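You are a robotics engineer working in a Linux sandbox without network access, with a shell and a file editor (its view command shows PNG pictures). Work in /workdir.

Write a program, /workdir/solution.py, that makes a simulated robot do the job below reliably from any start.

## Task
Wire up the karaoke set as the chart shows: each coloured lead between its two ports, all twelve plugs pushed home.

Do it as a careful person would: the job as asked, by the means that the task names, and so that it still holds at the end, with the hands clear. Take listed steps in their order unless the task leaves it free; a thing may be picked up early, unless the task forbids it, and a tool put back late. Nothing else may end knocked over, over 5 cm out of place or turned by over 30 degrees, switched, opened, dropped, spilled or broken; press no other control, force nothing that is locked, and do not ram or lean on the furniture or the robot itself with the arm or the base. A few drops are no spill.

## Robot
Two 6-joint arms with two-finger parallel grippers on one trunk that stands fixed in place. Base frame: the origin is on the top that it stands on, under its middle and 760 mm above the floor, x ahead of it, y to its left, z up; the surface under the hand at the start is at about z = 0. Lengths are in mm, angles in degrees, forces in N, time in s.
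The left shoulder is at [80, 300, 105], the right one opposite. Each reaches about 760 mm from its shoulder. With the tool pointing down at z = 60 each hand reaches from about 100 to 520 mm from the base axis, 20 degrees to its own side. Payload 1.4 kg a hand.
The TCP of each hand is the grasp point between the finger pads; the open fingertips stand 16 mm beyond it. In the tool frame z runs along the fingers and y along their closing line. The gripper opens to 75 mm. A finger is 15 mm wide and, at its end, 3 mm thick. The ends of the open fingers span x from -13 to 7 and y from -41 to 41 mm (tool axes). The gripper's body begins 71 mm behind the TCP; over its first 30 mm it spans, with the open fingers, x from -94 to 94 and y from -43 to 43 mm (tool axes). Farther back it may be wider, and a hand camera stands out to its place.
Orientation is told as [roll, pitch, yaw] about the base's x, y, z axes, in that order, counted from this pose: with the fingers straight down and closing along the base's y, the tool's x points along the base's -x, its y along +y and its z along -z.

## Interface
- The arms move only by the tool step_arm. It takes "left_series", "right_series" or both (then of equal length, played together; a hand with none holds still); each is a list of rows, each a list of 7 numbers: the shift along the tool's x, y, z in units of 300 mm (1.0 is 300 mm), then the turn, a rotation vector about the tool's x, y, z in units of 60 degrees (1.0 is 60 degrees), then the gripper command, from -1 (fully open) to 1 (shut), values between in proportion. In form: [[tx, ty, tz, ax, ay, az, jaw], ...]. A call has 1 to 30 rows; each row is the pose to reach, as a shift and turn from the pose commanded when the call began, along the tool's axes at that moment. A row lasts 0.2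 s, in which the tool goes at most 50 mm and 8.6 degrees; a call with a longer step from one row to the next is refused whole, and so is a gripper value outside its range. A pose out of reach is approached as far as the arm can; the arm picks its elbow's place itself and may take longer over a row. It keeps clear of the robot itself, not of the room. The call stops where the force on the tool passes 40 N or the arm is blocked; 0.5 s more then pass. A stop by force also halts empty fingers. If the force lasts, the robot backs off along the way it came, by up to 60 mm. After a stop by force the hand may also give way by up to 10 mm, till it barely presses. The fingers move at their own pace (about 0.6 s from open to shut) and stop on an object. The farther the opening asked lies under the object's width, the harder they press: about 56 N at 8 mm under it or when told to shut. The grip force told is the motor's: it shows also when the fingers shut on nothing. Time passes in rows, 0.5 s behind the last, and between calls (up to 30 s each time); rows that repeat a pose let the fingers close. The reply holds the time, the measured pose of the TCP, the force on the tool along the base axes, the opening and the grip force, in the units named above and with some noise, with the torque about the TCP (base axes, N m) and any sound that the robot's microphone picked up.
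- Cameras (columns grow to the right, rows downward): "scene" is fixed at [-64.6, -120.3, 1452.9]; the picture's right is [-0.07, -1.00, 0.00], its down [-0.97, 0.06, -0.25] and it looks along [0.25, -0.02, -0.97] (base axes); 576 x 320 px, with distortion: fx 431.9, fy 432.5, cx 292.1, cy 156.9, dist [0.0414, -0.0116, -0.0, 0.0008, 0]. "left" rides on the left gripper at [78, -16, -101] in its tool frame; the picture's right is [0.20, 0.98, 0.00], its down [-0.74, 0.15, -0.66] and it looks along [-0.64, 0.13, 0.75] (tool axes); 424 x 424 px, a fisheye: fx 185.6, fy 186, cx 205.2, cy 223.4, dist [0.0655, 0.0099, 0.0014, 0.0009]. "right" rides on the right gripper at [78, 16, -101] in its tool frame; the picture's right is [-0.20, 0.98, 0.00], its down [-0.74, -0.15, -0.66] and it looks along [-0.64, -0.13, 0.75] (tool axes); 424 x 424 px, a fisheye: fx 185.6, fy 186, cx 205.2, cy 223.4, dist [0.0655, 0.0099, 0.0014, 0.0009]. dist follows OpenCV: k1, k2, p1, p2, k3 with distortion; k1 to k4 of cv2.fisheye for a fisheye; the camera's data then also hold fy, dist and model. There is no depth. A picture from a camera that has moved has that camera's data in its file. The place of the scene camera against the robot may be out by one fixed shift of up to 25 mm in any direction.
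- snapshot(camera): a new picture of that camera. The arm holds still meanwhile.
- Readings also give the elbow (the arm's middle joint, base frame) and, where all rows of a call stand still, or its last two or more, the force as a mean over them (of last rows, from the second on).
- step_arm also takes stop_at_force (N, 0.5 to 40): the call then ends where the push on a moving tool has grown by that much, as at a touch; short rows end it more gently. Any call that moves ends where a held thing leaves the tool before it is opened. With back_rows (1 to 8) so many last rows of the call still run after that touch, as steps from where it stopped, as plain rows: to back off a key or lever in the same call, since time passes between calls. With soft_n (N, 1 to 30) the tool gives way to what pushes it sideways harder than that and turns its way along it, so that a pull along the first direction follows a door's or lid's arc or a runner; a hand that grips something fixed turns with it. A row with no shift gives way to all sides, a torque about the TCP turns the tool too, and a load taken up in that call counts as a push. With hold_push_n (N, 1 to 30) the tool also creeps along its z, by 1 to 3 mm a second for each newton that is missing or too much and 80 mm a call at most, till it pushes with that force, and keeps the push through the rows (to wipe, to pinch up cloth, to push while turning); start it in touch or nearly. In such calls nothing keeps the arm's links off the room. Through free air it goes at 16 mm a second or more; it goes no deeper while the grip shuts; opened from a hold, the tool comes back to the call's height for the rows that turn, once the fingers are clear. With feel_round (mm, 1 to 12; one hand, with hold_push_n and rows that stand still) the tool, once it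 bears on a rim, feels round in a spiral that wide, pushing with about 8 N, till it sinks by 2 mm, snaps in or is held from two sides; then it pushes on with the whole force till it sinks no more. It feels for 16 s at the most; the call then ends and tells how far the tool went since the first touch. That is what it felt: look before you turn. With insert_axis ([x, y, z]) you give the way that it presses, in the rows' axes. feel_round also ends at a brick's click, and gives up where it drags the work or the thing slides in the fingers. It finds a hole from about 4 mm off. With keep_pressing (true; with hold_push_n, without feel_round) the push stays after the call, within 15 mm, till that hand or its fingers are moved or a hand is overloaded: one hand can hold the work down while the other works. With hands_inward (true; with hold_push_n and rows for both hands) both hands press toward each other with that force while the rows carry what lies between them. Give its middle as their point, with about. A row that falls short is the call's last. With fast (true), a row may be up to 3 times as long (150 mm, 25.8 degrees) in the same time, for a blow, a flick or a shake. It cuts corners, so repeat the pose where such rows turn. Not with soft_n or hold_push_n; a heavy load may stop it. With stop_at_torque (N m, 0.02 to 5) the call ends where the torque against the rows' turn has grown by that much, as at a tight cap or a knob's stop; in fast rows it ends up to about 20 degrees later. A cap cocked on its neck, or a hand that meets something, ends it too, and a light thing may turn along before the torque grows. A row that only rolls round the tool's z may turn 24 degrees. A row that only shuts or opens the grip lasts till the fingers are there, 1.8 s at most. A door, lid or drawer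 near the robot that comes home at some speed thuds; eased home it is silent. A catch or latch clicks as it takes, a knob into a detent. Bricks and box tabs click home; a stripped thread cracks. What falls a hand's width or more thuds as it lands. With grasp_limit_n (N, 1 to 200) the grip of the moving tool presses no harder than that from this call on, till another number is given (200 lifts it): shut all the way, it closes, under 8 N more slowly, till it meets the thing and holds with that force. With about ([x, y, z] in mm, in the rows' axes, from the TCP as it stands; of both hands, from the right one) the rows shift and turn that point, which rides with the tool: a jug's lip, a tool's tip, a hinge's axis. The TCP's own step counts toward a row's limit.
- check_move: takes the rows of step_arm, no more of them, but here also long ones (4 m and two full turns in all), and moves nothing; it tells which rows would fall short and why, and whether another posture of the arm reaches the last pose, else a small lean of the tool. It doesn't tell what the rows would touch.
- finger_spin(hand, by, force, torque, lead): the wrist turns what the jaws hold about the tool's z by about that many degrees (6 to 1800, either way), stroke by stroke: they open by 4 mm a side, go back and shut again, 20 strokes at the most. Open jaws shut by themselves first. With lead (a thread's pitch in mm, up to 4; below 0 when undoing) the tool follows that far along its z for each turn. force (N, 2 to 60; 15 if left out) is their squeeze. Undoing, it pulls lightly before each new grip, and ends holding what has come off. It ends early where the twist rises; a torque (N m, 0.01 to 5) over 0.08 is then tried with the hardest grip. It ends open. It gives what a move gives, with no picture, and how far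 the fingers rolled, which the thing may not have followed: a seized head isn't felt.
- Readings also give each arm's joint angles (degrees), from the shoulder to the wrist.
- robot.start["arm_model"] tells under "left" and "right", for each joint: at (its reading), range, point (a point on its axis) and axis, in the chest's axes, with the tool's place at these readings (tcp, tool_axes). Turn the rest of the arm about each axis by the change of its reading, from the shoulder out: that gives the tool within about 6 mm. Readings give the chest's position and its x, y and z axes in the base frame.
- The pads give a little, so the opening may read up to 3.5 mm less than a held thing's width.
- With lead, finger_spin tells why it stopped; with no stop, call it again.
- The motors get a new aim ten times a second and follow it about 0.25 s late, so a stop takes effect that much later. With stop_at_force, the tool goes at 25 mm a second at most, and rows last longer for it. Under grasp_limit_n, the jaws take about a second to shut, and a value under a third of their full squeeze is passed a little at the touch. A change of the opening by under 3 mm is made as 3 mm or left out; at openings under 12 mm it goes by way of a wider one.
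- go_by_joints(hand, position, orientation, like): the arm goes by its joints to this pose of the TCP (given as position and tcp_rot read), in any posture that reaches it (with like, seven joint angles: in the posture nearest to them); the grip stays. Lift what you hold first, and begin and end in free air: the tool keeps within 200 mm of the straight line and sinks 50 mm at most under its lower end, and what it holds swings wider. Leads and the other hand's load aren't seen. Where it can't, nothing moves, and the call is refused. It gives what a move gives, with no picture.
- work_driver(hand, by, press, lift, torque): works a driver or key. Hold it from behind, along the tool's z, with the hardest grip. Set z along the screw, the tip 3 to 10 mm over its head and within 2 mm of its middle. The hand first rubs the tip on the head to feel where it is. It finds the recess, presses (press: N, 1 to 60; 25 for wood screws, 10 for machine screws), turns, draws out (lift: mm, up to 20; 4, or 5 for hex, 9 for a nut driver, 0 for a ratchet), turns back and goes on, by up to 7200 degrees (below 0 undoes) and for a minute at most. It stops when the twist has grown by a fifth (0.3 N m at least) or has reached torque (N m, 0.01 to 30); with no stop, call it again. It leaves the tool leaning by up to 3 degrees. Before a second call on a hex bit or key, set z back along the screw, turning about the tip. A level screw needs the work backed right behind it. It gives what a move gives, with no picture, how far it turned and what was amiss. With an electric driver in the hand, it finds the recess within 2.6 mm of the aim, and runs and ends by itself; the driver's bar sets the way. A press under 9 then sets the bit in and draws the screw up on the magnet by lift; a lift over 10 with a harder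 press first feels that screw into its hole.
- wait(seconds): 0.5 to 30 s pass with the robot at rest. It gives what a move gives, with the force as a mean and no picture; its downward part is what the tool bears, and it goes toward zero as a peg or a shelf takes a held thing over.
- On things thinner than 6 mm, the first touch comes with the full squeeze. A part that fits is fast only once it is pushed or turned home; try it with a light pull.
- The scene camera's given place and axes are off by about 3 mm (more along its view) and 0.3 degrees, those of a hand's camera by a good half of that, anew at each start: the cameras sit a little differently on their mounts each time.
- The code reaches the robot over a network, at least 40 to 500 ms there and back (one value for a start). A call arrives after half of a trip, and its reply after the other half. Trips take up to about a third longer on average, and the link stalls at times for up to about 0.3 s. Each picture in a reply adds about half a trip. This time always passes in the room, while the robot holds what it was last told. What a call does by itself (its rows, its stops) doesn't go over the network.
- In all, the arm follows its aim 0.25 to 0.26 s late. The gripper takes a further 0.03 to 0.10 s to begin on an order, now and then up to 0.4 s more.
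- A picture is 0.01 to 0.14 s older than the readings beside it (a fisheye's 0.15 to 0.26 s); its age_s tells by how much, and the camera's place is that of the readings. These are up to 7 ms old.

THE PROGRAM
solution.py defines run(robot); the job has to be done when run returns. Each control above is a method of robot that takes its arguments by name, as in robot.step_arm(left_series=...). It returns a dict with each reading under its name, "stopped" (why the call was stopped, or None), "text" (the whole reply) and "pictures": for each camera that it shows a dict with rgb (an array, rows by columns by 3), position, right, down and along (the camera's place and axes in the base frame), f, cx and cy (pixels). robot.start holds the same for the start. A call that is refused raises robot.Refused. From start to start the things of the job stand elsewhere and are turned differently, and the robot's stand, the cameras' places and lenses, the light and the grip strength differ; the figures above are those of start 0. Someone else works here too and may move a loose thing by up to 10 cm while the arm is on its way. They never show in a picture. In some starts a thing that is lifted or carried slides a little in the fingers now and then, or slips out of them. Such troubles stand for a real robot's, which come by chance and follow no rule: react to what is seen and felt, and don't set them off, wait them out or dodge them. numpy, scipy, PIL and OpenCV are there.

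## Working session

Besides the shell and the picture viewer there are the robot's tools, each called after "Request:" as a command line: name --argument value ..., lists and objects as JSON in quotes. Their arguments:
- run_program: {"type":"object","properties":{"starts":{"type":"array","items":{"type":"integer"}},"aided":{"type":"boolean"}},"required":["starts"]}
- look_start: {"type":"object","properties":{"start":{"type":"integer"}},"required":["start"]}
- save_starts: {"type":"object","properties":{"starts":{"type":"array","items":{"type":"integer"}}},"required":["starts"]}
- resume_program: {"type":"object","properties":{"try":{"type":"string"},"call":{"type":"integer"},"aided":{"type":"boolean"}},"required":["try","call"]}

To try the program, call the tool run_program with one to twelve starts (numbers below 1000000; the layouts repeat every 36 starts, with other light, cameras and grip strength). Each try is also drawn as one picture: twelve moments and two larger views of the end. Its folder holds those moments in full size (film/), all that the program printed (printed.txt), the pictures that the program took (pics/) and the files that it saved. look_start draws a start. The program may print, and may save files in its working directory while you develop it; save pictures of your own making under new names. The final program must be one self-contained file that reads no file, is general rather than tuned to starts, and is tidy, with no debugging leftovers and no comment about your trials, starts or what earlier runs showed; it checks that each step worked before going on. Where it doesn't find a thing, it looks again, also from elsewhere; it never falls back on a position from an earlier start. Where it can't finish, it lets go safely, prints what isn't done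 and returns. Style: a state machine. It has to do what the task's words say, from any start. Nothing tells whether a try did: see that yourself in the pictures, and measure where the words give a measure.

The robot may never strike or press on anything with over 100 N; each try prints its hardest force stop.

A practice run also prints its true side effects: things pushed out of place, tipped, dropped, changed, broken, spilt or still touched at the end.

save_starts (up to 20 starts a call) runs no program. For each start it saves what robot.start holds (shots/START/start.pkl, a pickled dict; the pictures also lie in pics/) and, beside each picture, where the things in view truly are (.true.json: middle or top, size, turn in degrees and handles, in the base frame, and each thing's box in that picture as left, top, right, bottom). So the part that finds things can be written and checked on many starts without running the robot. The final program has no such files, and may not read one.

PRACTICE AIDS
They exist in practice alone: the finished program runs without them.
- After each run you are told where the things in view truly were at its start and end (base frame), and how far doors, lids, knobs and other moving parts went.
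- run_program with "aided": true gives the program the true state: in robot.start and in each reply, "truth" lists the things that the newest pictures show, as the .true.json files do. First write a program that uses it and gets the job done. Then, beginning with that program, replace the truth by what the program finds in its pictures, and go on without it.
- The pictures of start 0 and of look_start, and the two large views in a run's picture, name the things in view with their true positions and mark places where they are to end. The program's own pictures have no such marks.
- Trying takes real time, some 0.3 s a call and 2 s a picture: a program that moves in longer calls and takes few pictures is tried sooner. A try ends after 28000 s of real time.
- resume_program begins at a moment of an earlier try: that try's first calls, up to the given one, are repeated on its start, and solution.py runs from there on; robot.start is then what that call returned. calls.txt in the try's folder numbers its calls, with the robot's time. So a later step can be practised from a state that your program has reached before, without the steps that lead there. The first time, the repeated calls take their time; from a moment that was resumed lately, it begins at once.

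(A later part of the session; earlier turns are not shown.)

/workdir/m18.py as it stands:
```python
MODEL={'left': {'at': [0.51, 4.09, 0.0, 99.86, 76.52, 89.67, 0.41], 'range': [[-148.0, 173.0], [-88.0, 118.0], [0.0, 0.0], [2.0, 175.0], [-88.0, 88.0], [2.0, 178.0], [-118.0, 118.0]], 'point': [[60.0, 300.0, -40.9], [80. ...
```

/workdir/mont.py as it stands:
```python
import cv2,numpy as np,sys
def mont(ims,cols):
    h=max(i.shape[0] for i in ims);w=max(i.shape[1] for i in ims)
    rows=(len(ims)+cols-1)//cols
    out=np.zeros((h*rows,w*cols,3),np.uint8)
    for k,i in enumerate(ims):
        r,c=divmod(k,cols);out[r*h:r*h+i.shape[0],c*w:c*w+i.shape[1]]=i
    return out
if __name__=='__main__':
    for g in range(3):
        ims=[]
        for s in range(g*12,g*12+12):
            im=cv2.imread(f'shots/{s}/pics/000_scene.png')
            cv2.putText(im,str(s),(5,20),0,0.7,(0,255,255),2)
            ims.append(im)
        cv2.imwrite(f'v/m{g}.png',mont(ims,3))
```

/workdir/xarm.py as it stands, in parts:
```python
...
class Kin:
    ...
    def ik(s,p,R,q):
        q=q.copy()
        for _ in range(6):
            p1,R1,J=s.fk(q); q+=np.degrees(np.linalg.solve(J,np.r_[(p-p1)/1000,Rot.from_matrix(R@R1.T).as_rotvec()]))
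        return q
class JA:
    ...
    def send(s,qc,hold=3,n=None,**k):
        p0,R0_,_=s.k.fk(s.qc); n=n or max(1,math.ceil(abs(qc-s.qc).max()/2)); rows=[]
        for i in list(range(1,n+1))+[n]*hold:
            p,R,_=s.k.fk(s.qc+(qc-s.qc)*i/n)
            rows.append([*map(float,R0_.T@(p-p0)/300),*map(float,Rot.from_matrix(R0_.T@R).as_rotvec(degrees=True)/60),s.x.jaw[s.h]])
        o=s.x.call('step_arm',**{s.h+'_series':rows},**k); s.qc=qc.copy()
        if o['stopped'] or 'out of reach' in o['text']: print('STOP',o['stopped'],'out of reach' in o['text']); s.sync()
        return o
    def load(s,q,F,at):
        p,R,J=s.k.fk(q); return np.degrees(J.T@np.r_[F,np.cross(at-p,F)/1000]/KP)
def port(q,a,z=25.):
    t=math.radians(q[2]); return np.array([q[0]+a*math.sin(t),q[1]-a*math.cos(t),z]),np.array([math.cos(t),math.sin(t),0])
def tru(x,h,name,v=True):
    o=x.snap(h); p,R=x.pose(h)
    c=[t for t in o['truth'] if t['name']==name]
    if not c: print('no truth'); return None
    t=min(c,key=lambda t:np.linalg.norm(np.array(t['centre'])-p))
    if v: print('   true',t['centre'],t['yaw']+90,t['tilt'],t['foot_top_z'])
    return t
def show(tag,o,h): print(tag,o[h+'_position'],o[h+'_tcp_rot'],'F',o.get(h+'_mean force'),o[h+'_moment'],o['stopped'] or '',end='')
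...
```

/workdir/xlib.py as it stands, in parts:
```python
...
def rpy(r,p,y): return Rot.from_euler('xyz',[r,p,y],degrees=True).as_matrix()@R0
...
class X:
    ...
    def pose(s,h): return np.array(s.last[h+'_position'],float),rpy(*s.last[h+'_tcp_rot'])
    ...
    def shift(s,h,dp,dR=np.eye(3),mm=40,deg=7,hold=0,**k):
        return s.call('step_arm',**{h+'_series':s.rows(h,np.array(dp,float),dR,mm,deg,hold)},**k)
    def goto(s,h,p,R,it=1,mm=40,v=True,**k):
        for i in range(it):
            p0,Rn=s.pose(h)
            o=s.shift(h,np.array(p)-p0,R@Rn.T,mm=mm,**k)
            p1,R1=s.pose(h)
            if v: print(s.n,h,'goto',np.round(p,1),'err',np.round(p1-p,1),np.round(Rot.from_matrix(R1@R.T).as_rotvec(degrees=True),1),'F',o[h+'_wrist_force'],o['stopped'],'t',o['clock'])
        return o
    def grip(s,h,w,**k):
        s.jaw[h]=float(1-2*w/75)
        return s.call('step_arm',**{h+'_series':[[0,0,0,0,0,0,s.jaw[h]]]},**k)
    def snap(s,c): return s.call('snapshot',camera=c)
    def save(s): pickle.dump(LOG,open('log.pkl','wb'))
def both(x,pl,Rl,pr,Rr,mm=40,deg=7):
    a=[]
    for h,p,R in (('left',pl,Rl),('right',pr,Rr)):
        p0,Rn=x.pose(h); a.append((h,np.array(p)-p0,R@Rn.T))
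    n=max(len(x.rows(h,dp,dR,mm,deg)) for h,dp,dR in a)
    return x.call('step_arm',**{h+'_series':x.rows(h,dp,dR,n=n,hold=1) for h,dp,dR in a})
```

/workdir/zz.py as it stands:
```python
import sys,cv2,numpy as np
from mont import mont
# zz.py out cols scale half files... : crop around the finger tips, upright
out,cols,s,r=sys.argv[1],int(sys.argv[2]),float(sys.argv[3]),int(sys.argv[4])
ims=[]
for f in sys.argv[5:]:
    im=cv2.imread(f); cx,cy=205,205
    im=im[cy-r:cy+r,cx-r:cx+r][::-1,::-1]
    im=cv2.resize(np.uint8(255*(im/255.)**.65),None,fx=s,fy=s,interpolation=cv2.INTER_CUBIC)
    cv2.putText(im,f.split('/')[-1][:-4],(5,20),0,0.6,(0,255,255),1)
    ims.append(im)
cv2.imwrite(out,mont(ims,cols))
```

```bash
cd /workdir && cat runs/013_start18/printed.txt
```

```text
in [327.4, -96.4, 44.3] [-0.6, -29.8, 0.4] F [-8.73, -0.45, 0.02] [-0.01, -0.05, -0.06]    true [340.0, -100.0, 31.0] 0.0 89 [22.0, 39.0]
26 left goto [370 176 150] err [-0.4 -1.1  3. ] [-0.1 -0.7 -0.2] F [-4.3, 3.1, -3.9] None t 81.7
28 left goto [370  60 160] err [3.  3.1 1.5] [ 0.1 -0.1  0.5] F [0.9, -2.3, 0.6] None t 84.9
29 left goto [445 -30 150] err [-6.8  4.  -1.8] [-0.1  0.4  1.9] F [-3.8, 4.2, -1.5] None t 86.6
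30 left goto [445 -95 140] err [-7.2 65.1  9.2] [-0.4 -0.1  6.4] F [-1.2, 1.0, -1.4] None t 87.4
L [437.5, -29.8, 120.2] [-0.5, -24.7, -78.4] F [6.46, -5.0, 2.34] [0.02, 0.03, 0.06] 
L [437.1, -29.5, 113.6] [-0.6, -24.7, -78.5] F [5.64, -3.79, 1.88] [0.01, 0.02, 0.04] 
L [437.7, -29.4, 106.8] [-0.5, -24.6, -78.5] F [3.05, -2.36, 0.96] [0.01, 0.0, 0.05] 
L [437.9, -29.9, 101.0] [-0.5, -24.6, -78.5] F [4.84, -3.45, 1.82] [0.03, 0.02, 0.03] 
L [437.4, -29.7, 95.5] [-0.5, -24.7, -78.6] F [5.85, -4.15, 2.9] [0.06, 0.06, 0.01] 
L [437.4, -29.6, 95.3] [-0.2, -25.0, -78.6] F [4.21, -2.95, 3.41] [0.11, 0.08, 0.0] 
L [437.2, -29.6, 95.0] [0.1, -25.4, -78.8] F [4.71, -3.47, 5.66] [0.1, 0.05, 0.01] 
6 tip [23.87  0.99  0.78]  [327.7, -96.5, 44.3] [-0.4, -29.7, 0.2] F [-7.34, -0.06, 0.09] [-0.04, 0.01, 0.01]    true [341.0, -100.0, 30.0] 0.0 89 [22.0, 39.0]
8 tip [25.31  0.56  0.96]  [329.1, -97.1, 44.3] [-0.4, -29.9, 0.4] F [-10.91, -0.85, -0.39] [0.0, 0.03, -0.05]    true [341.0, -100.0, 30.0] 0.0 89 [22.0, 39.0]
10 tip [34.02  1.73  2.03]  [337.6, -95.5, 44.3] [0.8, -31.1, -0.9] F [-8.82, 0.51, -1.69] [0.03, 0.16, -0.03]    true [350.0, -98.0, 30.0] -1.0 90 [22.0, 38.0]
12 tip [55.14  7.09  3.38]  [358.7, -87.2, 44.9] [3.2, -31.9, -5.8] F [-14.08, 0.72, -4.76] [-0.2, -0.1, -0.82]    true [370.0, -90.0, 30.0] -5.0 90 [22.0, 38.0]
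relaxed [355.6, -85.0, 43.3] [3.7, -31.3, -6.1] F [-2.39, -1.0, 0.26] [0.01, -0.14, -0.23]    true [370.0, -90.0, 30.0] -5.0 90 [22.0, 38.0]
-2 tip [50.97 10.19  1.1 ]  [354.7, -84.5, 43.7] [3.1, -30.7, -5.3] F [-2.38, 0.77, -1.53] [0.38, -0.92, -0.76]    true [371.0, -90.0, 31.0] -5.0 89 [23.0, 39.0]
-4 tip [49.51 11.17  1.14]  [353.3, -83.7, 44.1] [2.8, -30.3, -4.9] F [-1.24, -0.64, -3.16] [0.38, -0.89, -0.66]    true [371.0, -90.0, 31.0] -5.0 89 [23.0, 39.0]
-6 tip [47.98 11.27  0.06]  [351.8, -83.6, 43.2] [2.5, -30.1, -4.7] F [2.65, -0.35, -2.25] [0.34, -0.88, -0.55]    true [370.0, -90.0, 31.0] -5.0 89 [23.0, 39.0]
-8 tip [45.87 10.97 -0.44]  [349.7, -84.2, 42.8] [1.8, -30.0, -3.9] F [4.4, 0.67, -1.04] [0.3, -0.99, -0.53]    true [369.0, -91.0, 30.0] -5.0 89 [22.0, 38.0]
-10 tip [43.07 10.77 -1.14]  [346.9, -84.9, 42.2] [1.3, -29.9, -3.0] F [6.61, 0.9, 0.39] [0.12, -0.5, -0.41]    true [366.0, -92.0, 30.0] -4.0 89 [22.0, 38.0]
-12 tip [37.82 10.13 -1.3 ]  [341.7, -86.3, 42.4] [0.8, -29.5, -1.8] F [10.73, 1.53, 1.28] [-0.01, -0.23, -0.26]    true [362.0, -93.0, 30.0] -3.0 89 [22.0, 39.0]
-14 tip [31.14  9.35 -1.84]  [335.1, -88.0, 42.3] [0.4, -29.0, -0.5] F [12.23, 0.7, 2.11] [0.09, -0.27, -0.13]    true [355.0, -95.0, 31.0] -2.0 89 [22.0, 39.0]
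-16 tip [21.62  7.88 -2.57]  [325.7, -90.2, 42.1] [0.0, -28.4, 0.6] F [13.28, 0.53, 2.67] [0.14, -0.38, -0.02]    true [347.0, -97.0, 31.0] -1.0 89 [22.0, 39.0]
```

```bash
cd /workdir && cat > xdo.py <<'EOF'
def snd(o):
    t=[l for l in o['text'].split('\n') if not l.startswith(('left_','right_','chest','clock','left joints','right joints'))]
    if t: print('TEXT',t)
def pick(x,h,t,tilt,D):
    L=t['size'][2]; pin=L-42; a=t['yaw']+90; d=np.array([math.cos(math.radians(a)),math.sin(math.radians(a)),0])
    g=np.array(t['centre'])+d*(L/2-pin-D); R=rpy(0,-tilt,a); g[2]=20
    x.grip(h,30); x.goto(h,g+[0,0,70],R,it=2,v=False); x.snap(h); x.goto(h,g+[0,0,10],R,it=2,v=False); x.snap(h)
    for k in range(8):
        o=x.shift(h,[0,0,-3],hold=3); show('down',o,h); print()
        if o[h+'_mean force'][2]>4.5: break
    x.grip(h,0); x.snap(h); o=x.shift(h,[0,0,45],hold=2); show('lifted',o,h); print(o[h+'_width']); return tru(x,h,t['name'])
def insert(x,h,name,P,n,tilt,fmax=16,home=None):
    yaw=math.degrees(math.atan2(n[1],n[0])); t=tru(x,h,name,0); L=t['size'][2]; pin=L-42
    p,R=x.pose(h); off=R.T@(np.array(t['centre'])-p); Rd=rpy(0,-tilt,yaw-(t['yaw']+90-x.last[h+'_tcp_rot'][2]))
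    x.goto(h,P-n*(L/2+25)-Rd@off+[0,0,8],Rd,it=2,v=False)
    for k in range(4):
        t=tru(x,h,name,0); e=P-n*(L/2+14-3*k)-np.array(t['centre']); x.shift(h,e,hold=3)
    show('at',x.last,h); t=tru(x,h,name)
    a=JA(x,h,x.r.start['arm_model'] if 'arm_model' in x.r.start else MODEL); p0,Rd=x.pose(h); tip=off+Rd.T@n*L/2; t0=p0+Rd@tip; F=0; bias=np.zeros(6); d=0
    for k in range(40):
        p,R=x.pose(h); t=p+R@tip; dn=(t-t0)@n
        if k and dn-d<1.2: F+=1.5
        if F>fmax or dn>pin+16: break
        d=dn; base=t0+n*d if d<10 else t
        q=a.q(); qd=a.k.ik(base+n*2.5-Rd@tip,Rd,q)
        if d<10: bias+=.5*(a.k.ik(base-Rd@tip,Rd,q)-q)
        o=a.send(qd+bias+a.load(qd,F*n,t)); p,R=x.pose(h); snd(o)
        print('F%.1f'%F,'tip',p+R@tip-t0,end=' '); show('',o,h); tru(x,h,name)
    a.send(a.q()); a.send(a.q()); show('relaxed',x.last,h); tru(x,h,name)
    return a,tip,Rd,t0
EOF
cat > e11.py <<'EOF'
def run(robot):
    x=X(robot); T=robot.start['truth']
    try:
        both(x,[280,297,150],rpy(0,-20,0),[300,-297,150],rpy(0,-20,0))
        h='right'; t=min([t for t in T if t['name']=='blue plug'],key=lambda t:t['centre'][1])
        pick(x,h,t,45,33)
        P,n=port((358.5,-201.3,-.3),-100,29.8)
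        a,tip,Rd,t0=insert(x,h,'blue plug',P,n,45,fmax=13)
        for F in (2,4,6,8):
            p,R=x.pose(h); t=p+R@tip; q=a.q(); qd=a.k.ik(t-n*2-Rd@tip,Rd,q)
            o=a.send(qd+a.load(qd,-F*n,t)); snd(o); p,R=x.pose(h)
            print(-F,'tip',p+R@tip-t0,end=' '); show('',o,h); tru(x,h,'blue plug')
        a.send(a.q()); a.send(a.q())
        x.grip(h,30); x.shift(h,[-10,0,45],hold=2); x.goto(h,[320,-101,105],rpy(0,0,0)); x.snap(h)
    finally: x.save()
EOF
cat > mk.sh <<'EOF'
#!/bin/bash
cat xlib.py xarm.py xdo.py m18.py $1 > solution.py
EOF
./mk.sh e11.py
```

```text
(no output)
```

Request:
run_program --starts '[18]' --aided true

```text
start 18: the program ran to its end; ended at 81 s after 93 calls; force stops 0; side effects: none; picture: runs/014_start18/film.png
truly, at the start (base frame, mm): blue lead middle [170.0, 43.0, 3.0]; blue plug middle [281.0, -175.0, 8.0], turned -90.0 degrees; blue plug middle [265.0, 266.0, 8.0], turned -89.0 degrees; yellow lead middle [171.0, 47.0, 5.0]; yellow plug middle [273.0, -129.0, 8.0], turned -90.0 degrees; yellow plug middle [240.0, 228.0, 8.0], turned -86.0 degrees; green lead middle [174.0, 54.0, 3.0]; green plug middle [241.0, -90.0, 8.0], turned -98.0 degrees; green plug middle [249.0, 180.0, 8.0], turned -98.0 degrees; purple lead middle [208.0, -460.0, 2.0]; purple plug middle [268.0, -320.0, 6.0], turned -86.0 degrees; purple plug middle [275.0, -593.0, 6.0], turned -87.0 degrees; red lead middle [201.0, -452.0, 2.0]; red plug middle [282.0, -275.0, 6.0], turned -90.0 degrees; red plug middle [282.0, -630.0, 6.0], turned -90.0 degrees; orange lead middle [133.0, -445.0, 3.0]
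truly, at the end (base frame, mm): blue lead middle [182.0, 58.0, 7.0]; blue plug middle [355.0, -99.0, 30.0], turned -91.0 degrees; blue plug middle [265.0, 266.0, 8.0], turned -89.0 degrees; yellow lead middle [172.0, 47.0, 4.0]; yellow plug middle [273.0, -129.0, 8.0], turned -89.0 degrees; yellow plug middle [240.0, 228.0, 8.0], turned -86.0 degrees; green lead middle [176.0, 54.0, 3.0]; green plug middle [251.0, -87.0, 8.0], turned -97.0 degrees; green plug middle [249.0, 180.0, 8.0], turned -98.0 degrees; purple lead middle [208.0, -460.0, 2.0]; purple plug middle [268.0, -320.0, 6.0], turned -86.0 degrees; purple plug middle [275.0, -593.0, 6.0], turned -87.0 degrees; red lead middle [201.0, -452.0, 2.0]; red plug middle [282.0, -275.0, 6.0], turned -90.0 degrees; red plug middle [282.0, -630.0, 6.0], turned -90.0 degrees; orange lead middle [133.0, -445.0, 3.0]
 [-0.2, -45.5, 0.3] F [-9.56, 1.33, 2.08] [-0.17, -0.01, -0.03]    true [342.0, -100.0, 30.0] 0.0 90 [22.0, 38.0]
F9.0 tip [26.95  1.03  2.64]  [318.9, -97.4, 44.1] [-0.2, -45.6, 0.2] F [-11.08, 1.15, 0.5] [-0.08, -0.01, -0.05]    true [342.0, -100.0, 30.0] 0.0 90 [22.0, 38.0]
F10.5 tip [30.82  0.94  2.91]  [322.8, -97.2, 44.4] [0.3, -45.6, -0.5] F [-10.64, 1.25, -0.66] [-0.08, 0.16, -0.05]    true [346.0, -100.0, 30.0] 0.0 90 [22.0, 38.0]
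F10.5 tip [33.11  0.81  2.68]  [325.1, -97.5, 44.3] [0.6, -45.5, -0.6] F [-11.86, -0.94, -1.58] [-0.07, 0.12, -0.01]    true [348.0, -100.0, 30.0] 0.0 90 [22.0, 38.0]
TEXT ['heard: snap']
F10.5 tip [35.99  0.61  2.79]  [328.0, -97.5, 44.4] [0.5, -45.5, -0.7] F [-12.67, -1.79, -1.29] [-0.05, 0.11, 0.0]    true [351.0, -100.0, 30.0] 0.0 90 [22.0, 38.0]
F10.5 tip [37.51  0.75  2.9 ]  [329.5, -97.5, 44.5] [0.3, -45.5, -0.4] F [-14.95, -2.42, -0.48] [0.01, -0.12, -0.09]    true [352.0, -100.0, 30.0] 0.0 90 [22.0, 38.0]
F10.5 tip [37.59  0.75  2.79]  [329.6, -97.5, 44.5] [0.3, -45.4, -0.4] F [-15.81, -1.94, -0.39] [-0.03, -0.14, -0.11]    true [352.0, -100.0, 30.0] 0.0 90 [22.0, 38.0]
F12.0 tip [39.78  0.88  3.08]  [331.8, -97.1, 44.7] [0.7, -45.5, -1.0] F [-13.54, -1.27, -1.66] [0.03, 0.02, -0.1]    true [354.0, -99.0, 30.0] 0.0 90 [22.0, 38.0]
F12.0 tip [41.06  1.38  3.07]  [333.1, -96.6, 44.8] [0.7, -45.4, -1.0] F [-16.17, -2.15, -1.78] [0.04, -0.01, -0.14]    true [355.0, -99.0, 30.0] 0.0 90 [22.0, 38.0]
F12.0 tip [41.16  1.29  3.07]  [333.2, -96.7, 44.8] [0.6, -45.4, -0.9] F [-15.33, -0.07, 1.0] [-0.01, 0.02, -0.17]    true [355.0, -99.0, 30.0] 0.0 90 [22.0, 38.0]
relaxed [330.6, -94.6, 43.7] [0.4, -44.5, -0.2] F [-1.29, -0.1, 0.84] [0.03, -0.05, -0.01]    true [355.0, -99.0, 30.0] 0.0 89 [22.0, 39.0]
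-2 tip [36.88  5.84  0.73]  [329.0, -93.0, 43.2] [0.6, -44.7, -0.1] F [2.12, 0.82, 2.16] [0.0, 0.01, 0.02]    true [355.0, -99.0, 30.0] 0.0 90 [22.0, 38.0]
-4 tip [36.11  6.83  0.44]  [328.2, -91.8, 42.7] [0.6, -44.9, -0.3] F [4.77, -1.53, -0.63] [0.01, 0.05, 0.02]    true [355.0, -99.0, 30.0] -1.0 90 [22.0, 38.0]
-6 tip [35.42  7.65  0.05]  [327.5, -91.1, 42.3] [0.5, -44.9, -0.1] F [6.52, -1.53, 0.33] [0.04, 0.03, 0.06]    true [355.0, -99.0, 30.0] -1.0 90 [22.0, 38.0]
-8 tip [34.75  7.68 -0.45]  [326.9, -91.0, 42.1] [0.3, -44.6, 0.0] F [6.1, -2.99, 0.91] [0.1, -0.09, 0.02]    true [355.0, -99.0, 30.0] -1.0 90 [22.0, 38.0]
92 right goto [ 320 -101  105] err [-0.3  0.7  3.7] [ 0.4 -0.8  0.1] F [-5.0, -2.8, -2.7] None t 80.8
```

```bash
cd /workdir && head -30 runs/014_start18/printed.txt
```

```text
down [254.0, -176.4, 25.5] [-0.2, -44.8, 0.3] F [-0.15, 1.22, 0.79] [-0.03, 0.02, -0.02] 
down [254.8, -176.8, 22.9] [-0.2, -44.8, 0.3] F [-0.4, 1.66, 1.1] [-0.04, 0.03, -0.07] 
down [254.5, -176.3, 19.8] [-0.2, -44.9, 0.3] F [-0.53, 0.5, 2.21] [-0.03, 0.02, 0.0] 
down [254.6, -176.4, 19.6] [-0.2, -44.9, 0.3] F [-2.33, -0.15, 5.92] [0.05, 0.11, 0.02] 
lifted [253.4, -177.9, 57.7] [-0.6, -44.5, 0.7] F [1.35, -0.29, -2.42] [-0.01, -0.03, 0.02] 13.9
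   true [278.0, -183.0, 45.0] 0.0 89 [36.0, 53.0]
at [292.0, -98.6, 41.8] [0.1, -45.3, 0.1] F [-1.68, -1.3, -0.23] [-0.02, 0.02, -0.01]    true [317.0, -103.0, 29.0] 0.0 90 [20.0, 37.0]
F0.0 tip [ 2.9  0.  -0.2]  [294.9, -98.6, 41.6] [0.1, -45.3, 0.1] F [-2.09, -1.51, -0.26] [-0.01, 0.0, -0.02]    true [320.0, -103.0, 29.0] 0.0 90 [20.0, 37.0]
F0.0 tip [ 5.01  0.61 -0.8 ]  [297.0, -98.1, 41.0] [0.1, -45.3, 0.2] F [-2.59, -1.5, -0.28] [0.03, -0.11, -0.08]    true [322.0, -103.0, 28.0] 0.0 90 [20.0, 36.0]
F0.0 tip [6.65 2.57 0.35]  [298.7, -96.5, 42.6] [0.5, -44.9, 0.2] F [-2.87, -1.67, -1.01] [-0.01, 0.05, -0.01]    true [324.0, -101.0, 29.0] 0.0 90 [21.0, 38.0]
F0.0 tip [7.16 2.68 0.35]  [299.2, -96.6, 42.6] [0.5, -44.9, 0.4] F [-4.27, 0.21, 1.14] [0.02, -0.2, -0.05]    true [324.0, -101.0, 29.0] 0.0 90 [21.0, 38.0]
F1.5 tip [7.26 2.39 0.16]  [299.3, -96.8, 42.4] [0.4, -44.9, 0.4] F [-5.11, -1.45, 1.01] [-0.01, -0.08, 0.03]    true [324.0, -101.0, 29.0] 0.0 90 [21.0, 38.0]
F3.0 tip [12.9   2.63  1.98]  [304.8, -95.6, 43.1] [1.1, -46.0, -1.1] F [-1.97, -0.26, -1.22] [-0.01, 0.15, 0.05]    true [330.0, -100.0, 30.0] 0.0 91 [21.0, 38.0]
F3.0 tip [16.68  2.6   1.71]  [308.6, -95.5, 42.9] [0.6, -45.9, -0.8] F [-3.3, 0.25, -1.74] [-0.01, 0.02, 0.01]    true [333.0, -100.0, 30.0] -1.0 91 [21.0, 38.0]
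F3.0 tip [18.65  2.55  1.71]  [310.6, -95.7, 43.1] [0.3, -45.7, -0.4] F [-5.1, -0.88, -0.91] [0.0, 0.0, -0.06]    true [335.0, -100.0, 30.0] 0.0 90 [21.0, 38.0]
F3.0 tip [21.16  2.54  1.62]  [313.1, -95.6, 42.9] [0.3, -45.8, -0.5] F [-5.32, -1.67, -0.31] [-0.02, 0.0, -0.04]    true [338.0, -100.0, 30.0] 0.0 91 [21.0, 38.0]
F3.0 tip [23.15  2.38  1.82]  [315.1, -95.8, 43.2] [0.1, -45.7, -0.3] F [-5.9, -1.48, -0.43] [0.09, -0.07, -0.04]    true [339.0, -100.0, 30.0] 0.0 90 [21.0, 38.0]
F3.0 tip [24.46  2.31  1.74]  [316.4, -96.0, 43.1] [-0.1, -45.7, 0.0] F [-7.42, -2.18, 1.05] [0.0, -0.12, -0.07]    true [341.0, -100.0, 30.0] 0.0 90 [21.0, 38.0]
F3.0 tip [24.84  2.13  1.64]  [316.8, -96.2, 43.1] [-0.2, -45.6, 0.1] F [-8.34, -1.85, 0.68] [0.02, -0.16, -0.11]    true [341.0, -100.0, 30.0] 0.0 90 [21.0, 38.0]
F4.5 tip [25.22  1.96  1.73]  [317.2, -96.6, 43.4] [-0.3, -45.4, 0.4] F [-9.33, -0.59, 0.53] [0.05, -0.16, -0.02]    true [341.0, -100.0, 30.0] 0.0 90 [22.0, 38.0]
F6.0 tip [25.61  1.63  1.93]  [317.6, -96.8, 43.6] [-0.2, -45.4, 0.2] F [-8.54, 1.4, 1.41] [-0.08, -0.03, -0.09]    true [341.0, -100.0, 30.0] 0.0 90 [22.0, 38.0]
F7.5 tip [26.44  1.44  2.33]  [318.4, -97.1, 43.9] [-0.2, -45.5, 0.3] F [-9.56, 1.33, 2.08] [-0.17, -0.01, -0.03]    true [342.0, -100.0, 30.0] 0.0 90 [22.0, 38.0]
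F9.0 tip [26.95  1.03  2.64]  [318.9, -97.4, 44.1] [-0.2, -45.6, 0.2] F [-11.08, 1.15, 0.5] [-0.08, -0.01, -0.05]    true [342.0, -100.0, 30.0] 0.0 90 [22.0, 38.0]
F10.5 tip [30.82  0.94  2.91]  [322.8, -97.2, 44.4] [0.3, -45.6, -0.5] F [-10.64, 1.25, -0.66] [-0.08, 0.16, -0.05]    true [346.0, -100.0, 30.0] 0.0 90 [22.0, 38.0]
F10.5 tip [33.11  0.81  2.68]  [325.1, -97.5, 44.3] [0.6, -45.5, -0.6] F [-11.86, -0.94, -1.58] [-0.07, 0.12, -0.01]    true [348.0, -100.0, 30.0] 0.0 90 [22.0, 38.0]
TEXT ['heard: snap']
F10.5 tip [35.99  0.61  2.79]  [328.0, -97.5, 44.4] [0.5, -45.5, -0.7] F [-12.67, -1.79, -1.29] [-0.05, 0.11, 0.0]    true [351.0, -100.0, 30.0] 0.0 90 [22.0, 38.0]
F10.5 tip [37.51  0.75  2.9 ]  [329.5, -97.5, 44.5] [0.3, -45.5, -0.4] F [-14.95, -2.42, -0.48] [0.01, -0.12, -0.09]    true [352.0, -100.0, 30.0] 0.0 90 [22.0, 38.0]
F10.5 tip [37.59  0.75  2.79]  [329.6, -97.5, 44.5] [0.3, -45.4, -0.4] F [-15.81, -1.94, -0.39] [-0.03, -0.14, -0.11]    true [352.0, -100.0, 30.0] 0.0 90 [22.0, 38.0]
F12.0 tip [39.78  0.88  3.08]  [331.8, -97.1, 44.7] [0.7, -45.5, -1.0] F [-13.54, -1.27, -1.66] [0.03, 0.02, -0.1]    true [354.0, -99.0, 30.0] 0.0 90 [22.0, 38.0]
```

```bash
cd /workdir && cat > e12.py <<'EOF'
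def leave(x,h):
    x.grip(h,30); x.shift(h,[-25,0,25],hold=1); x.shift(h,[-40,0,50],hold=1); x.snap(h)
def run(robot):
    x=X(robot); T=robot.start['truth']
    try:
        both(x,[280,297,150],rpy(0,-20,0),[300,-297,150],rpy(0,-20,0))
        h='right'; t=min([t for t in T if t['name']=='red plug'],key=lambda t:t['centre'][1]); print('RED MUSIC')
        pick(x,h,t,45,33)
        insert(x,h,'red plug',*port((455.1,-426,-.5),30,29.8),45,fmax=16); leave(x,h)
        print('ORANGE SPK'); t=dict(name='orange plug',centre=[227,-669,8],yaw=-92,size=[15,15,72])
        x.goto(h,[260,-620,120],rpy(0,-30,0),v=False)
        pick(x,h,t,47,33)
        insert(x,h,'orange plug',*port((461.3,-582.1,-10.1),0,29.8),47,fmax=16); leave(x,h)
        h='left'; t=max([t for t in T if t['name']=='green plug'],key=lambda t:t['centre'][1]); print('GREEN MICS')
        pick(x,h,t,38,33)
        insert(x,h,'green plug',*port((423.4,28.6,0),30,29.8),38,fmax=16); leave(x,h)
    finally: x.save()
EOF
sed -i 's/if F>fmax or dn>pin+16: break/if F>fmax or dn>pin+18 or (k and "snap" in o["text"]): break/' xdo.py; ./mk.sh e12.py
```

```text
(no output)
```

Request:
run_program --starts '[18]' --aided true

```text
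start 18: the program crashed; ended at 77 s after 86 calls; force stops 0; side effects: kk orange lead b is still touched; picture: runs/015_start18/film.png
truly, at the start (base frame, mm): blue lead middle [170.0, 43.0, 3.0]; blue plug middle [281.0, -175.0, 8.0], turned -90.0 degrees; blue plug middle [265.0, 266.0, 8.0], turned -89.0 degrees; yellow lead middle [171.0, 47.0, 5.0]; yellow plug middle [273.0, -129.0, 8.0], turned -90.0 degrees; yellow plug middle [240.0, 228.0, 8.0], turned -86.0 degrees; green lead middle [174.0, 54.0, 3.0]; green plug middle [241.0, -90.0, 8.0], turned -98.0 degrees; green plug middle [249.0, 180.0, 8.0], turned -98.0 degrees; purple lead middle [208.0, -460.0, 2.0]; purple plug middle [268.0, -320.0, 6.0], turned -86.0 degrees; purple plug middle [275.0, -593.0, 6.0], turned -87.0 degrees; red lead middle [201.0, -452.0, 2.0]; red plug middle [282.0, -275.0, 6.0], turned -90.0 degrees; red plug middle [282.0, -630.0, 6.0], turned -90.0 degrees; orange lead middle [133.0, -445.0, 3.0]
truly, at the end (base frame, mm): blue lead middle [170.0, 43.0, 3.0]; blue plug middle [281.0, -175.0, 8.0], turned -90.0 degrees; blue plug middle [265.0, 266.0, 8.0], turned -89.0 degrees; yellow lead middle [171.0, 47.0, 5.0]; yellow plug middle [273.0, -129.0, 8.0], turned -90.0 degrees; yellow plug middle [240.0, 228.0, 8.0], turned -86.0 degrees; green lead middle [174.0, 54.0, 3.0]; green plug middle [241.0, -90.0, 8.0], turned -98.0 degrees; green plug middle [249.0, 180.0, 8.0], turned -98.0 degrees; purple lead middle [208.0, -460.0, 2.0]; purple plug middle [268.0, -320.0, 6.0], turned -86.0 degrees; purple plug middle [275.0, -593.0, 6.0], turned -87.0 degrees; red lead middle [270.0, -367.0, 8.0]; red plug middle [283.0, -269.0, 6.0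], turned -119.0 degrees; red plug middle [460.0, -461.0, 30.0], turned -88.0 degrees; orange lead middle [133.0, -443.0, 9.0]
 [0.06, 0.21, 0.02]    true [432.0, -456.0, 31.0] -2.0 90 [24.0, 37.0]
F9.0 tip [17.63  1.35  2.31]  [423.5, -456.2, 45.8] [-1.1, -46.0, -0.2] F [-9.19, 0.82, -3.74] [-0.03, 0.17, 0.04]    true [437.0, -456.0, 30.0] -2.0 90 [23.0, 37.0]
F9.0 tip [20.62  0.23  2.11]  [426.5, -457.1, 45.7] [-1.4, -45.9, -0.2] F [-12.65, 1.71, -1.74] [-0.05, -0.02, 0.1]    true [440.0, -457.0, 30.0] -2.0 90 [23.0, 37.0]
F9.0 tip [20.89 -0.04  1.94]  [426.9, -457.5, 45.9] [-0.9, -45.4, -0.5] F [-11.55, 2.24, -0.39] [-0.06, 0.06, 0.07]    true [440.0, -457.0, 30.0] -2.0 89 [23.0, 37.0]
F10.5 tip [24.9  -1.15  2.63]  [430.8, -458.7, 46.2] [-1.1, -45.9, -0.2] F [-10.32, 0.97, -3.77] [0.01, 0.33, 0.09]    true [444.0, -458.0, 30.0] -2.0 90 [23.0, 37.0]
F10.5 tip [31.5  -1.81  2.91]  [437.4, -459.6, 46.4] [-1.1, -46.0, 0.1] F [-8.58, 0.14, -4.11] [0.03, 0.31, 0.13]    true [450.0, -459.0, 30.0] -2.0 90 [23.0, 37.0]
F10.5 tip [41.54 -2.48  4.15]  [447.3, -460.3, 47.2] [-1.7, -46.6, 0.7] F [-8.96, 0.57, -4.13] [0.01, 0.35, 0.12]    true [460.0, -460.0, 31.0] -1.0 90 [24.0, 38.0]
relaxed [445.2, -461.7, 44.7] [-1.9, -46.0, 0.7] F [-0.61, -0.93, 1.07] [0.08, -0.01, 0.13]    true [460.0, -460.0, 30.0] -1.0 90 [23.0, 37.0]
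ORANGE SPK
down [200.4, -668.0, 26.5] [-0.2, -47.2, -2.1] F [-0.83, -0.76, 1.29] [-0.02, 0.07, 0.01] 
down [201.2, -667.6, 23.8] [-0.1, -47.2, -2.2] F [-0.89, -0.61, 1.13] [0.02, 0.04, 0.0] 
down [200.8, -668.2, 22.0] [-0.1, -47.2, -2.3] F [-0.58, 0.16, 2.13] [-0.04, 0.09, 0.0] 
down [200.8, -668.2, 21.8] [-0.1, -47.2, -2.3] F [-1.26, -0.24, 4.18] [0.01, 0.09, -0.01] 
down [200.8, -668.2, 21.6] [-0.1, -47.4, -2.3] F [-1.96, -0.26, 5.86] [-0.03, 0.11, -0.01] 
lifted [201.7, -666.8, 53.9] [1.5, -47.3, -3.6] F [-0.45, 0.18, -1.78] [-0.01, -0.01, 0.02] 13.9
no truth
no truth
Traceback (most recent call last):
  File "solution.py", line 128, in run
    insert(x,h,'orange plug',*port((461.3,-582.1,-10.1),0,29.8),47,fmax=16); leave(x,h)
    ~~~~~~^^^^^^^^^^^^^^^^^^^^^^^^^^^^^^^^^^^^^^^^^^^^^^^^^^^^^^^^^^^^^^^^^
  File "solution.py", line 97, in insert
    yaw=math.degrees(math.atan2(n[1],n[0])); t=tru(x,h,name,0); L=t['size'][2]; pin=L-42
                                                                  ~^^^^^^^^
TypeError: 'NoneType' object is not subscriptable
```

```bash
cd /workdir && cut -c1-190 runs/015_start18/printed.txt | grep -v "^down"
```

```text
RED MUSIC
lifted [263.9, -630.8, 54.5] [1.1, -44.8, -1.0] F [-0.35, 0.38, -1.65] [-0.03, 0.01, 0.03] 10.5
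   true [281.0, -625.0, 39.0] 0.0 89 [33.0, 46.0]
at [406.1, -457.2, 44.3] [-0.2, -44.9, -1.5] F [-1.84, 0.14, 0.1] [0.03, 0.04, 0.05]    true [421.0, -456.0, 30.0] -2.0 88 [22.0, 37.0]
F0.0 tip [ 1.87  1.38 -1.17]  [408.0, -455.9, 43.2] [-0.1, -44.8, -1.5] F [-2.75, 0.92, -0.22] [0.01, 0.03, 0.04]    true [423.0, -454.0, 29.0] -2.0 88 [22.0, 36.0]
F0.0 tip [ 4.49 -0.02 -0.1 ]  [410.6, -457.3, 44.2] [-0.2, -44.9, -1.4] F [-2.36, 1.34, -0.48] [0.0, 0.02, 0.05]    true [426.0, -456.0, 30.0] -2.0 88 [23.0, 37.0]
F0.0 tip [ 6.08 -0.58 -0.48]  [412.2, -457.7, 43.9] [-0.2, -44.8, -1.6] F [-3.07, 1.21, -0.42] [-0.02, -0.01, 0.04]    true [427.0, -456.0, 30.0] -2.0 88 [22.0, 37.0]
F0.0 tip [ 6.21 -0.36 -1.21]  [412.4, -457.4, 43.4] [-0.1, -44.5, -1.8] F [-3.86, 0.44, -0.02] [-0.01, -0.09, 0.09]    true [427.0, -456.0, 29.0] -2.0 88 [21.0, 37.0]
F1.5 tip [ 6.54  0.14 -0.82]  [412.7, -456.9, 43.7] [0.0, -44.6, -1.9] F [-1.5, -1.54, 0.66] [0.01, 0.01, -0.01]    true [427.0, -456.0, 29.0] -2.0 88 [21.0, 37.0]
F3.0 tip [ 6.83  0.04 -0.64]  [413.0, -457.0, 43.9] [-0.2, -44.6, -1.7] F [-3.04, -0.13, 0.16] [0.02, 0.09, 0.01]    true [427.0, -456.0, 29.0] -2.0 88 [21.0, 37.0]
F4.5 tip [ 7.05  0.22 -0.66]  [413.2, -456.9, 43.8] [-0.2, -44.7, -1.6] F [-6.59, 1.31, 0.22] [-0.02, 0.1, -0.03]    true [427.0, -456.0, 29.0] -2.0 88 [21.0, 37.0]
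F6.0 tip [ 7.37  0.4  -0.28]  [413.5, -456.8, 44.1] [-0.2, -44.8, -1.5] F [-5.55, -0.52, 0.49] [0.04, 0.16, -0.02]    true [427.0, -456.0, 29.0] -2.0 88 [21.0, 37.0]
F7.5 tip [7.87 0.4  0.22]  [414.0, -456.8, 44.6] [-0.2, -44.8, -1.5] F [-9.7, 0.75, 0.86] [-0.04, 0.03, -0.03]    true [427.0, -456.0, 29.0] -2.0 88 [21.0, 37.0]
F9.0 tip [12.55  1.02  2.85]  [418.4, -456.5, 46.3] [-0.5, -46.0, -0.8] F [-9.21, 0.52, -0.86] [0.06, 0.21, 0.02]    true [432.0, -456.0, 31.0] -2.0 90 [24.0, 37.0]
F9.0 tip [17.63  1.35  2.31]  [423.5, -456.2, 45.8] [-1.1, -46.0, -0.2] F [-9.19, 0.82, -3.74] [-0.03, 0.17, 0.04]    true [437.0, -456.0, 30.0] -2.0 90 [23.0, 37.0]
F9.0 tip [20.62  0.23  2.11]  [426.5, -457.1, 45.7] [-1.4, -45.9, -0.2] F [-12.65, 1.71, -1.74] [-0.05, -0.02, 0.1]    true [440.0, -457.0, 30.0] -2.0 90 [23.0, 37.0]
F9.0 tip [20.89 -0.04  1.94]  [426.9, -457.5, 45.9] [-0.9, -45.4, -0.5] F [-11.55, 2.24, -0.39] [-0.06, 0.06, 0.07]    true [440.0, -457.0, 30.0] -2.0 89 [23.0, 37.0]
F10.5 tip [24.9  -1.15  2.63]  [430.8, -458.7, 46.2] [-1.1, -45.9, -0.2] F [-10.32, 0.97, -3.77] [0.01, 0.33, 0.09]    true [444.0, -458.0, 30.0] -2.0 90 [23.0, 37.0]
F10.5 tip [31.5  -1.81  2.91]  [437.4, -459.6, 46.4] [-1.1, -46.0, 0.1] F [-8.58, 0.14, -4.11] [0.03, 0.31, 0.13]    true [450.0, -459.0, 30.0] -2.0 90 [23.0, 37.0]
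F10.5 tip [41.54 -2.48  4.15]  [447.3, -460.3, 47.2] [-1.7, -46.6, 0.7] F [-8.96, 0.57, -4.13] [0.01, 0.35, 0.12]    true [460.0, -460.0, 31.0] -1.0 90 [24.0, 38.0]
relaxed [445.2, -461.7, 44.7] [-1.9, -46.0, 0.7] F [-0.61, -0.93, 1.07] [0.08, -0.01, 0.13]    true [460.0, -460.0, 30.0] -1.0 90 [23.0, 37.0]
ORANGE SPK
lifted [201.7, -666.8, 53.9] [1.5, -47.3, -3.6] F [-0.45, 0.18, -1.78] [-0.01, -0.01, 0.02] 13.9
no truth
no truth
Traceback (most recent call last):
  File "solution.py", line 128, in run
    insert(x,h,'orange plug',*port((461.3,-582.1,-10.1),0,29.8),47,fmax=16); leave(x,h)
    ~~~~~~^^^^^^^^^^^^^^^^^^^^^^^^^^^^^^^^^^^^^^^^^^^^^^^^^^^^^^^^^^^^^^^^^
  File "solution.py", line 97, in insert
    yaw=math.degrees(math.atan2(n[1],n[0])); t=tru(x,h,name,0); L=t['size'][2]; pin=L-42
                                                                  ~^^^^^^^^
TypeError: 'NoneType' object is not subscriptable
```

```bash
cd /workdir && P=runs/015_start18/pics; F=($(ls $P/*_right.png)); echo ${#F[@]}; python3 zz.py v/a.png 3 4.2 70 ${F[9]} ${F[18]} ${F[22]} ${F[25]} ${F[27]} ${F[31]}
```

```text
34
```

View /workdir/v/a.png

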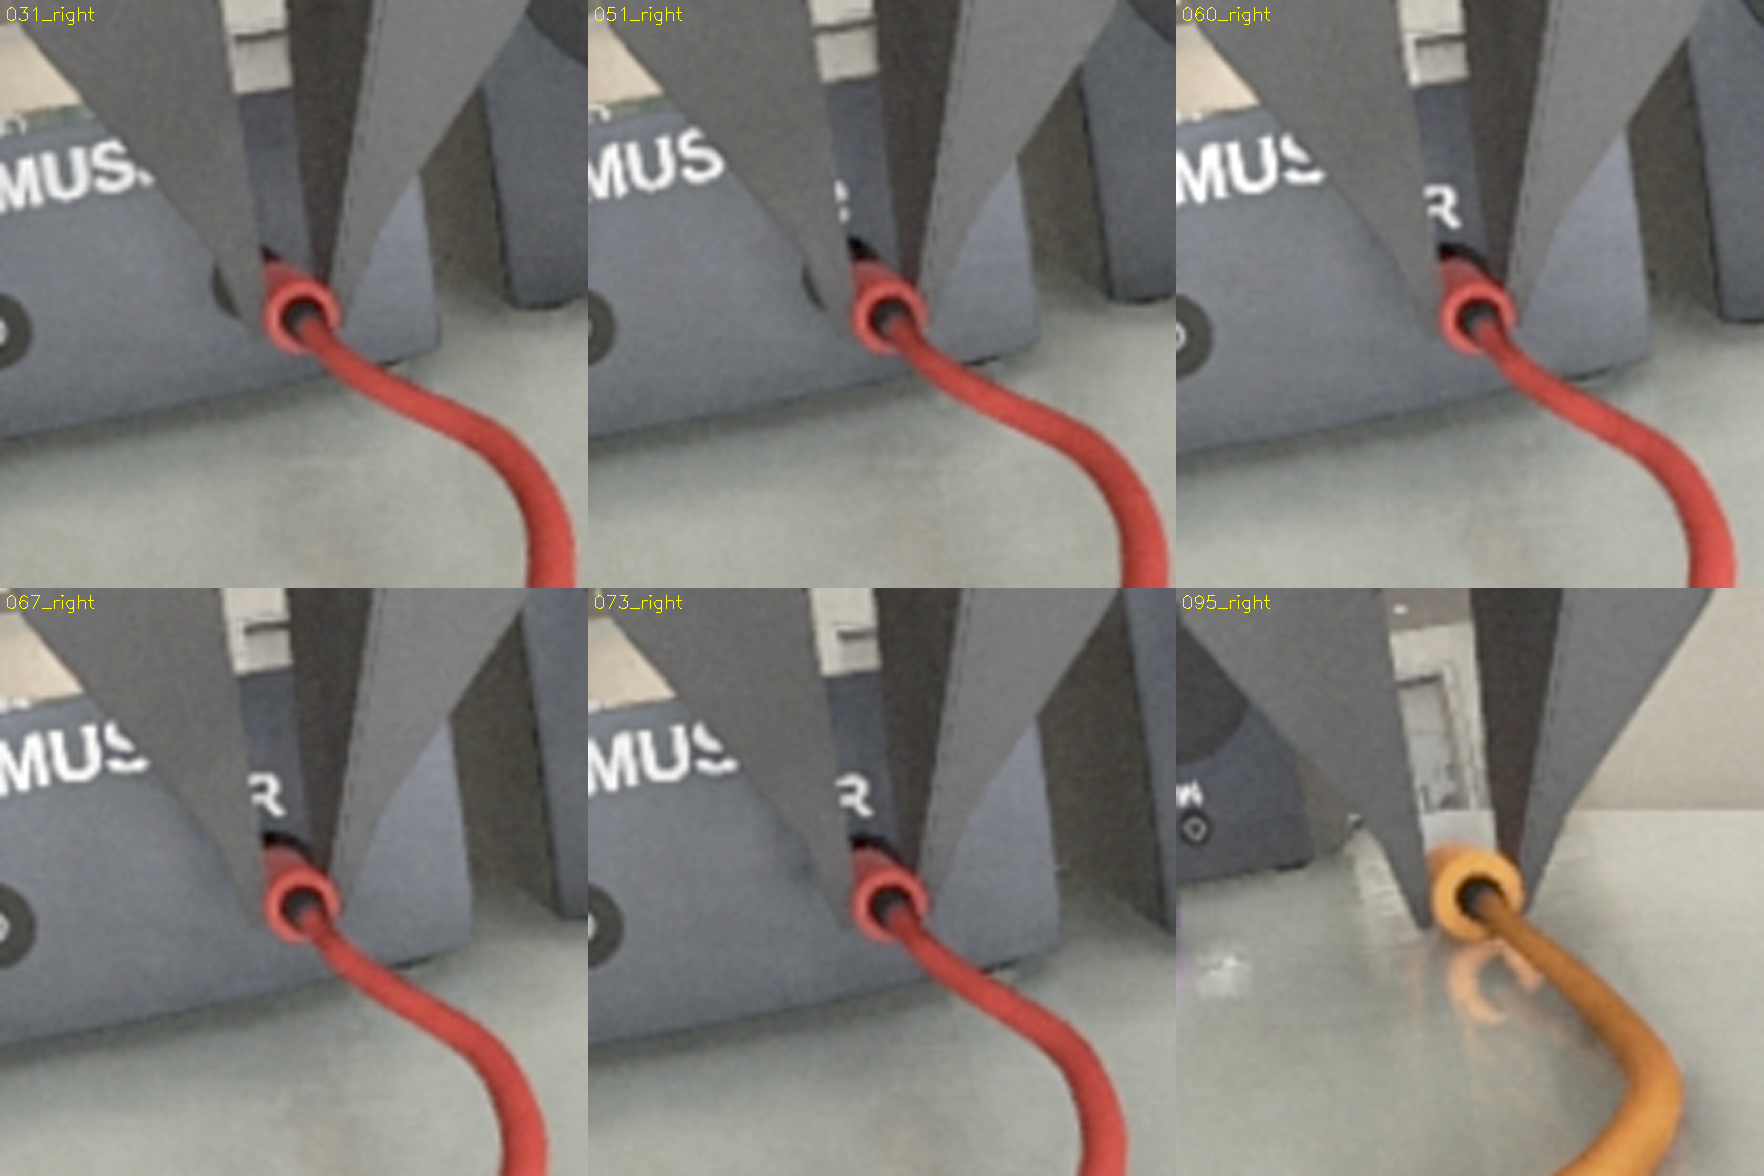

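```bash
cd /workdir && P=runs/015_start18/pics; F=($(ls $P/*_right.png)); python3 zz.py v/a.png 2 5 85 ${F[28]} ${F[29]}; python3 - <<'EOF'
import pickle
L=pickle.load(open('/workdir/runs/015_start18/log.pkl','rb'))
for n,a,o in L:
    if 'heard' in o['text']: print(n,o['text'][-200:])
L=pickle.load(open('/workdir/runs/014_start18/log.pkl','rb'))
for n,a,o in L:
    if 'heard' in o['text']: print(n,o['text'][-200:],list(o), o.get('heard'))
EOF
```

```text
step_arm ow: [63.0, -296.0, 368.9]
right joints allow a turn about the tool's z of: [80.0, -160.0]
chest position: [0.1, -0.0, 104.8]
chest axes: [[1.0, 0.0, 0.0], [0.0, 1.0, 0.0], [0.0, 0.0, 1.0]]
heard: snap ['stopped', 'text', 'clock', 'left_position', 'left_tcp_rot', 'left_wrist_force', 'left_mean force', 'left_moment', 'left_width', 'left_finger_force', 'left_joint angles', 'left_elbow', 'right_position', 'right_tcp_rot', 'right_wrist_force', 'right_mean force', 'right_moment', 'right_width', 'right_finger_force', 'right_joint angles', 'right_elbow', "right joints allow a turn about the tool's z of", 'chest position', 'chest axes', 'heard', 'truth', 'pictures'] snap
```

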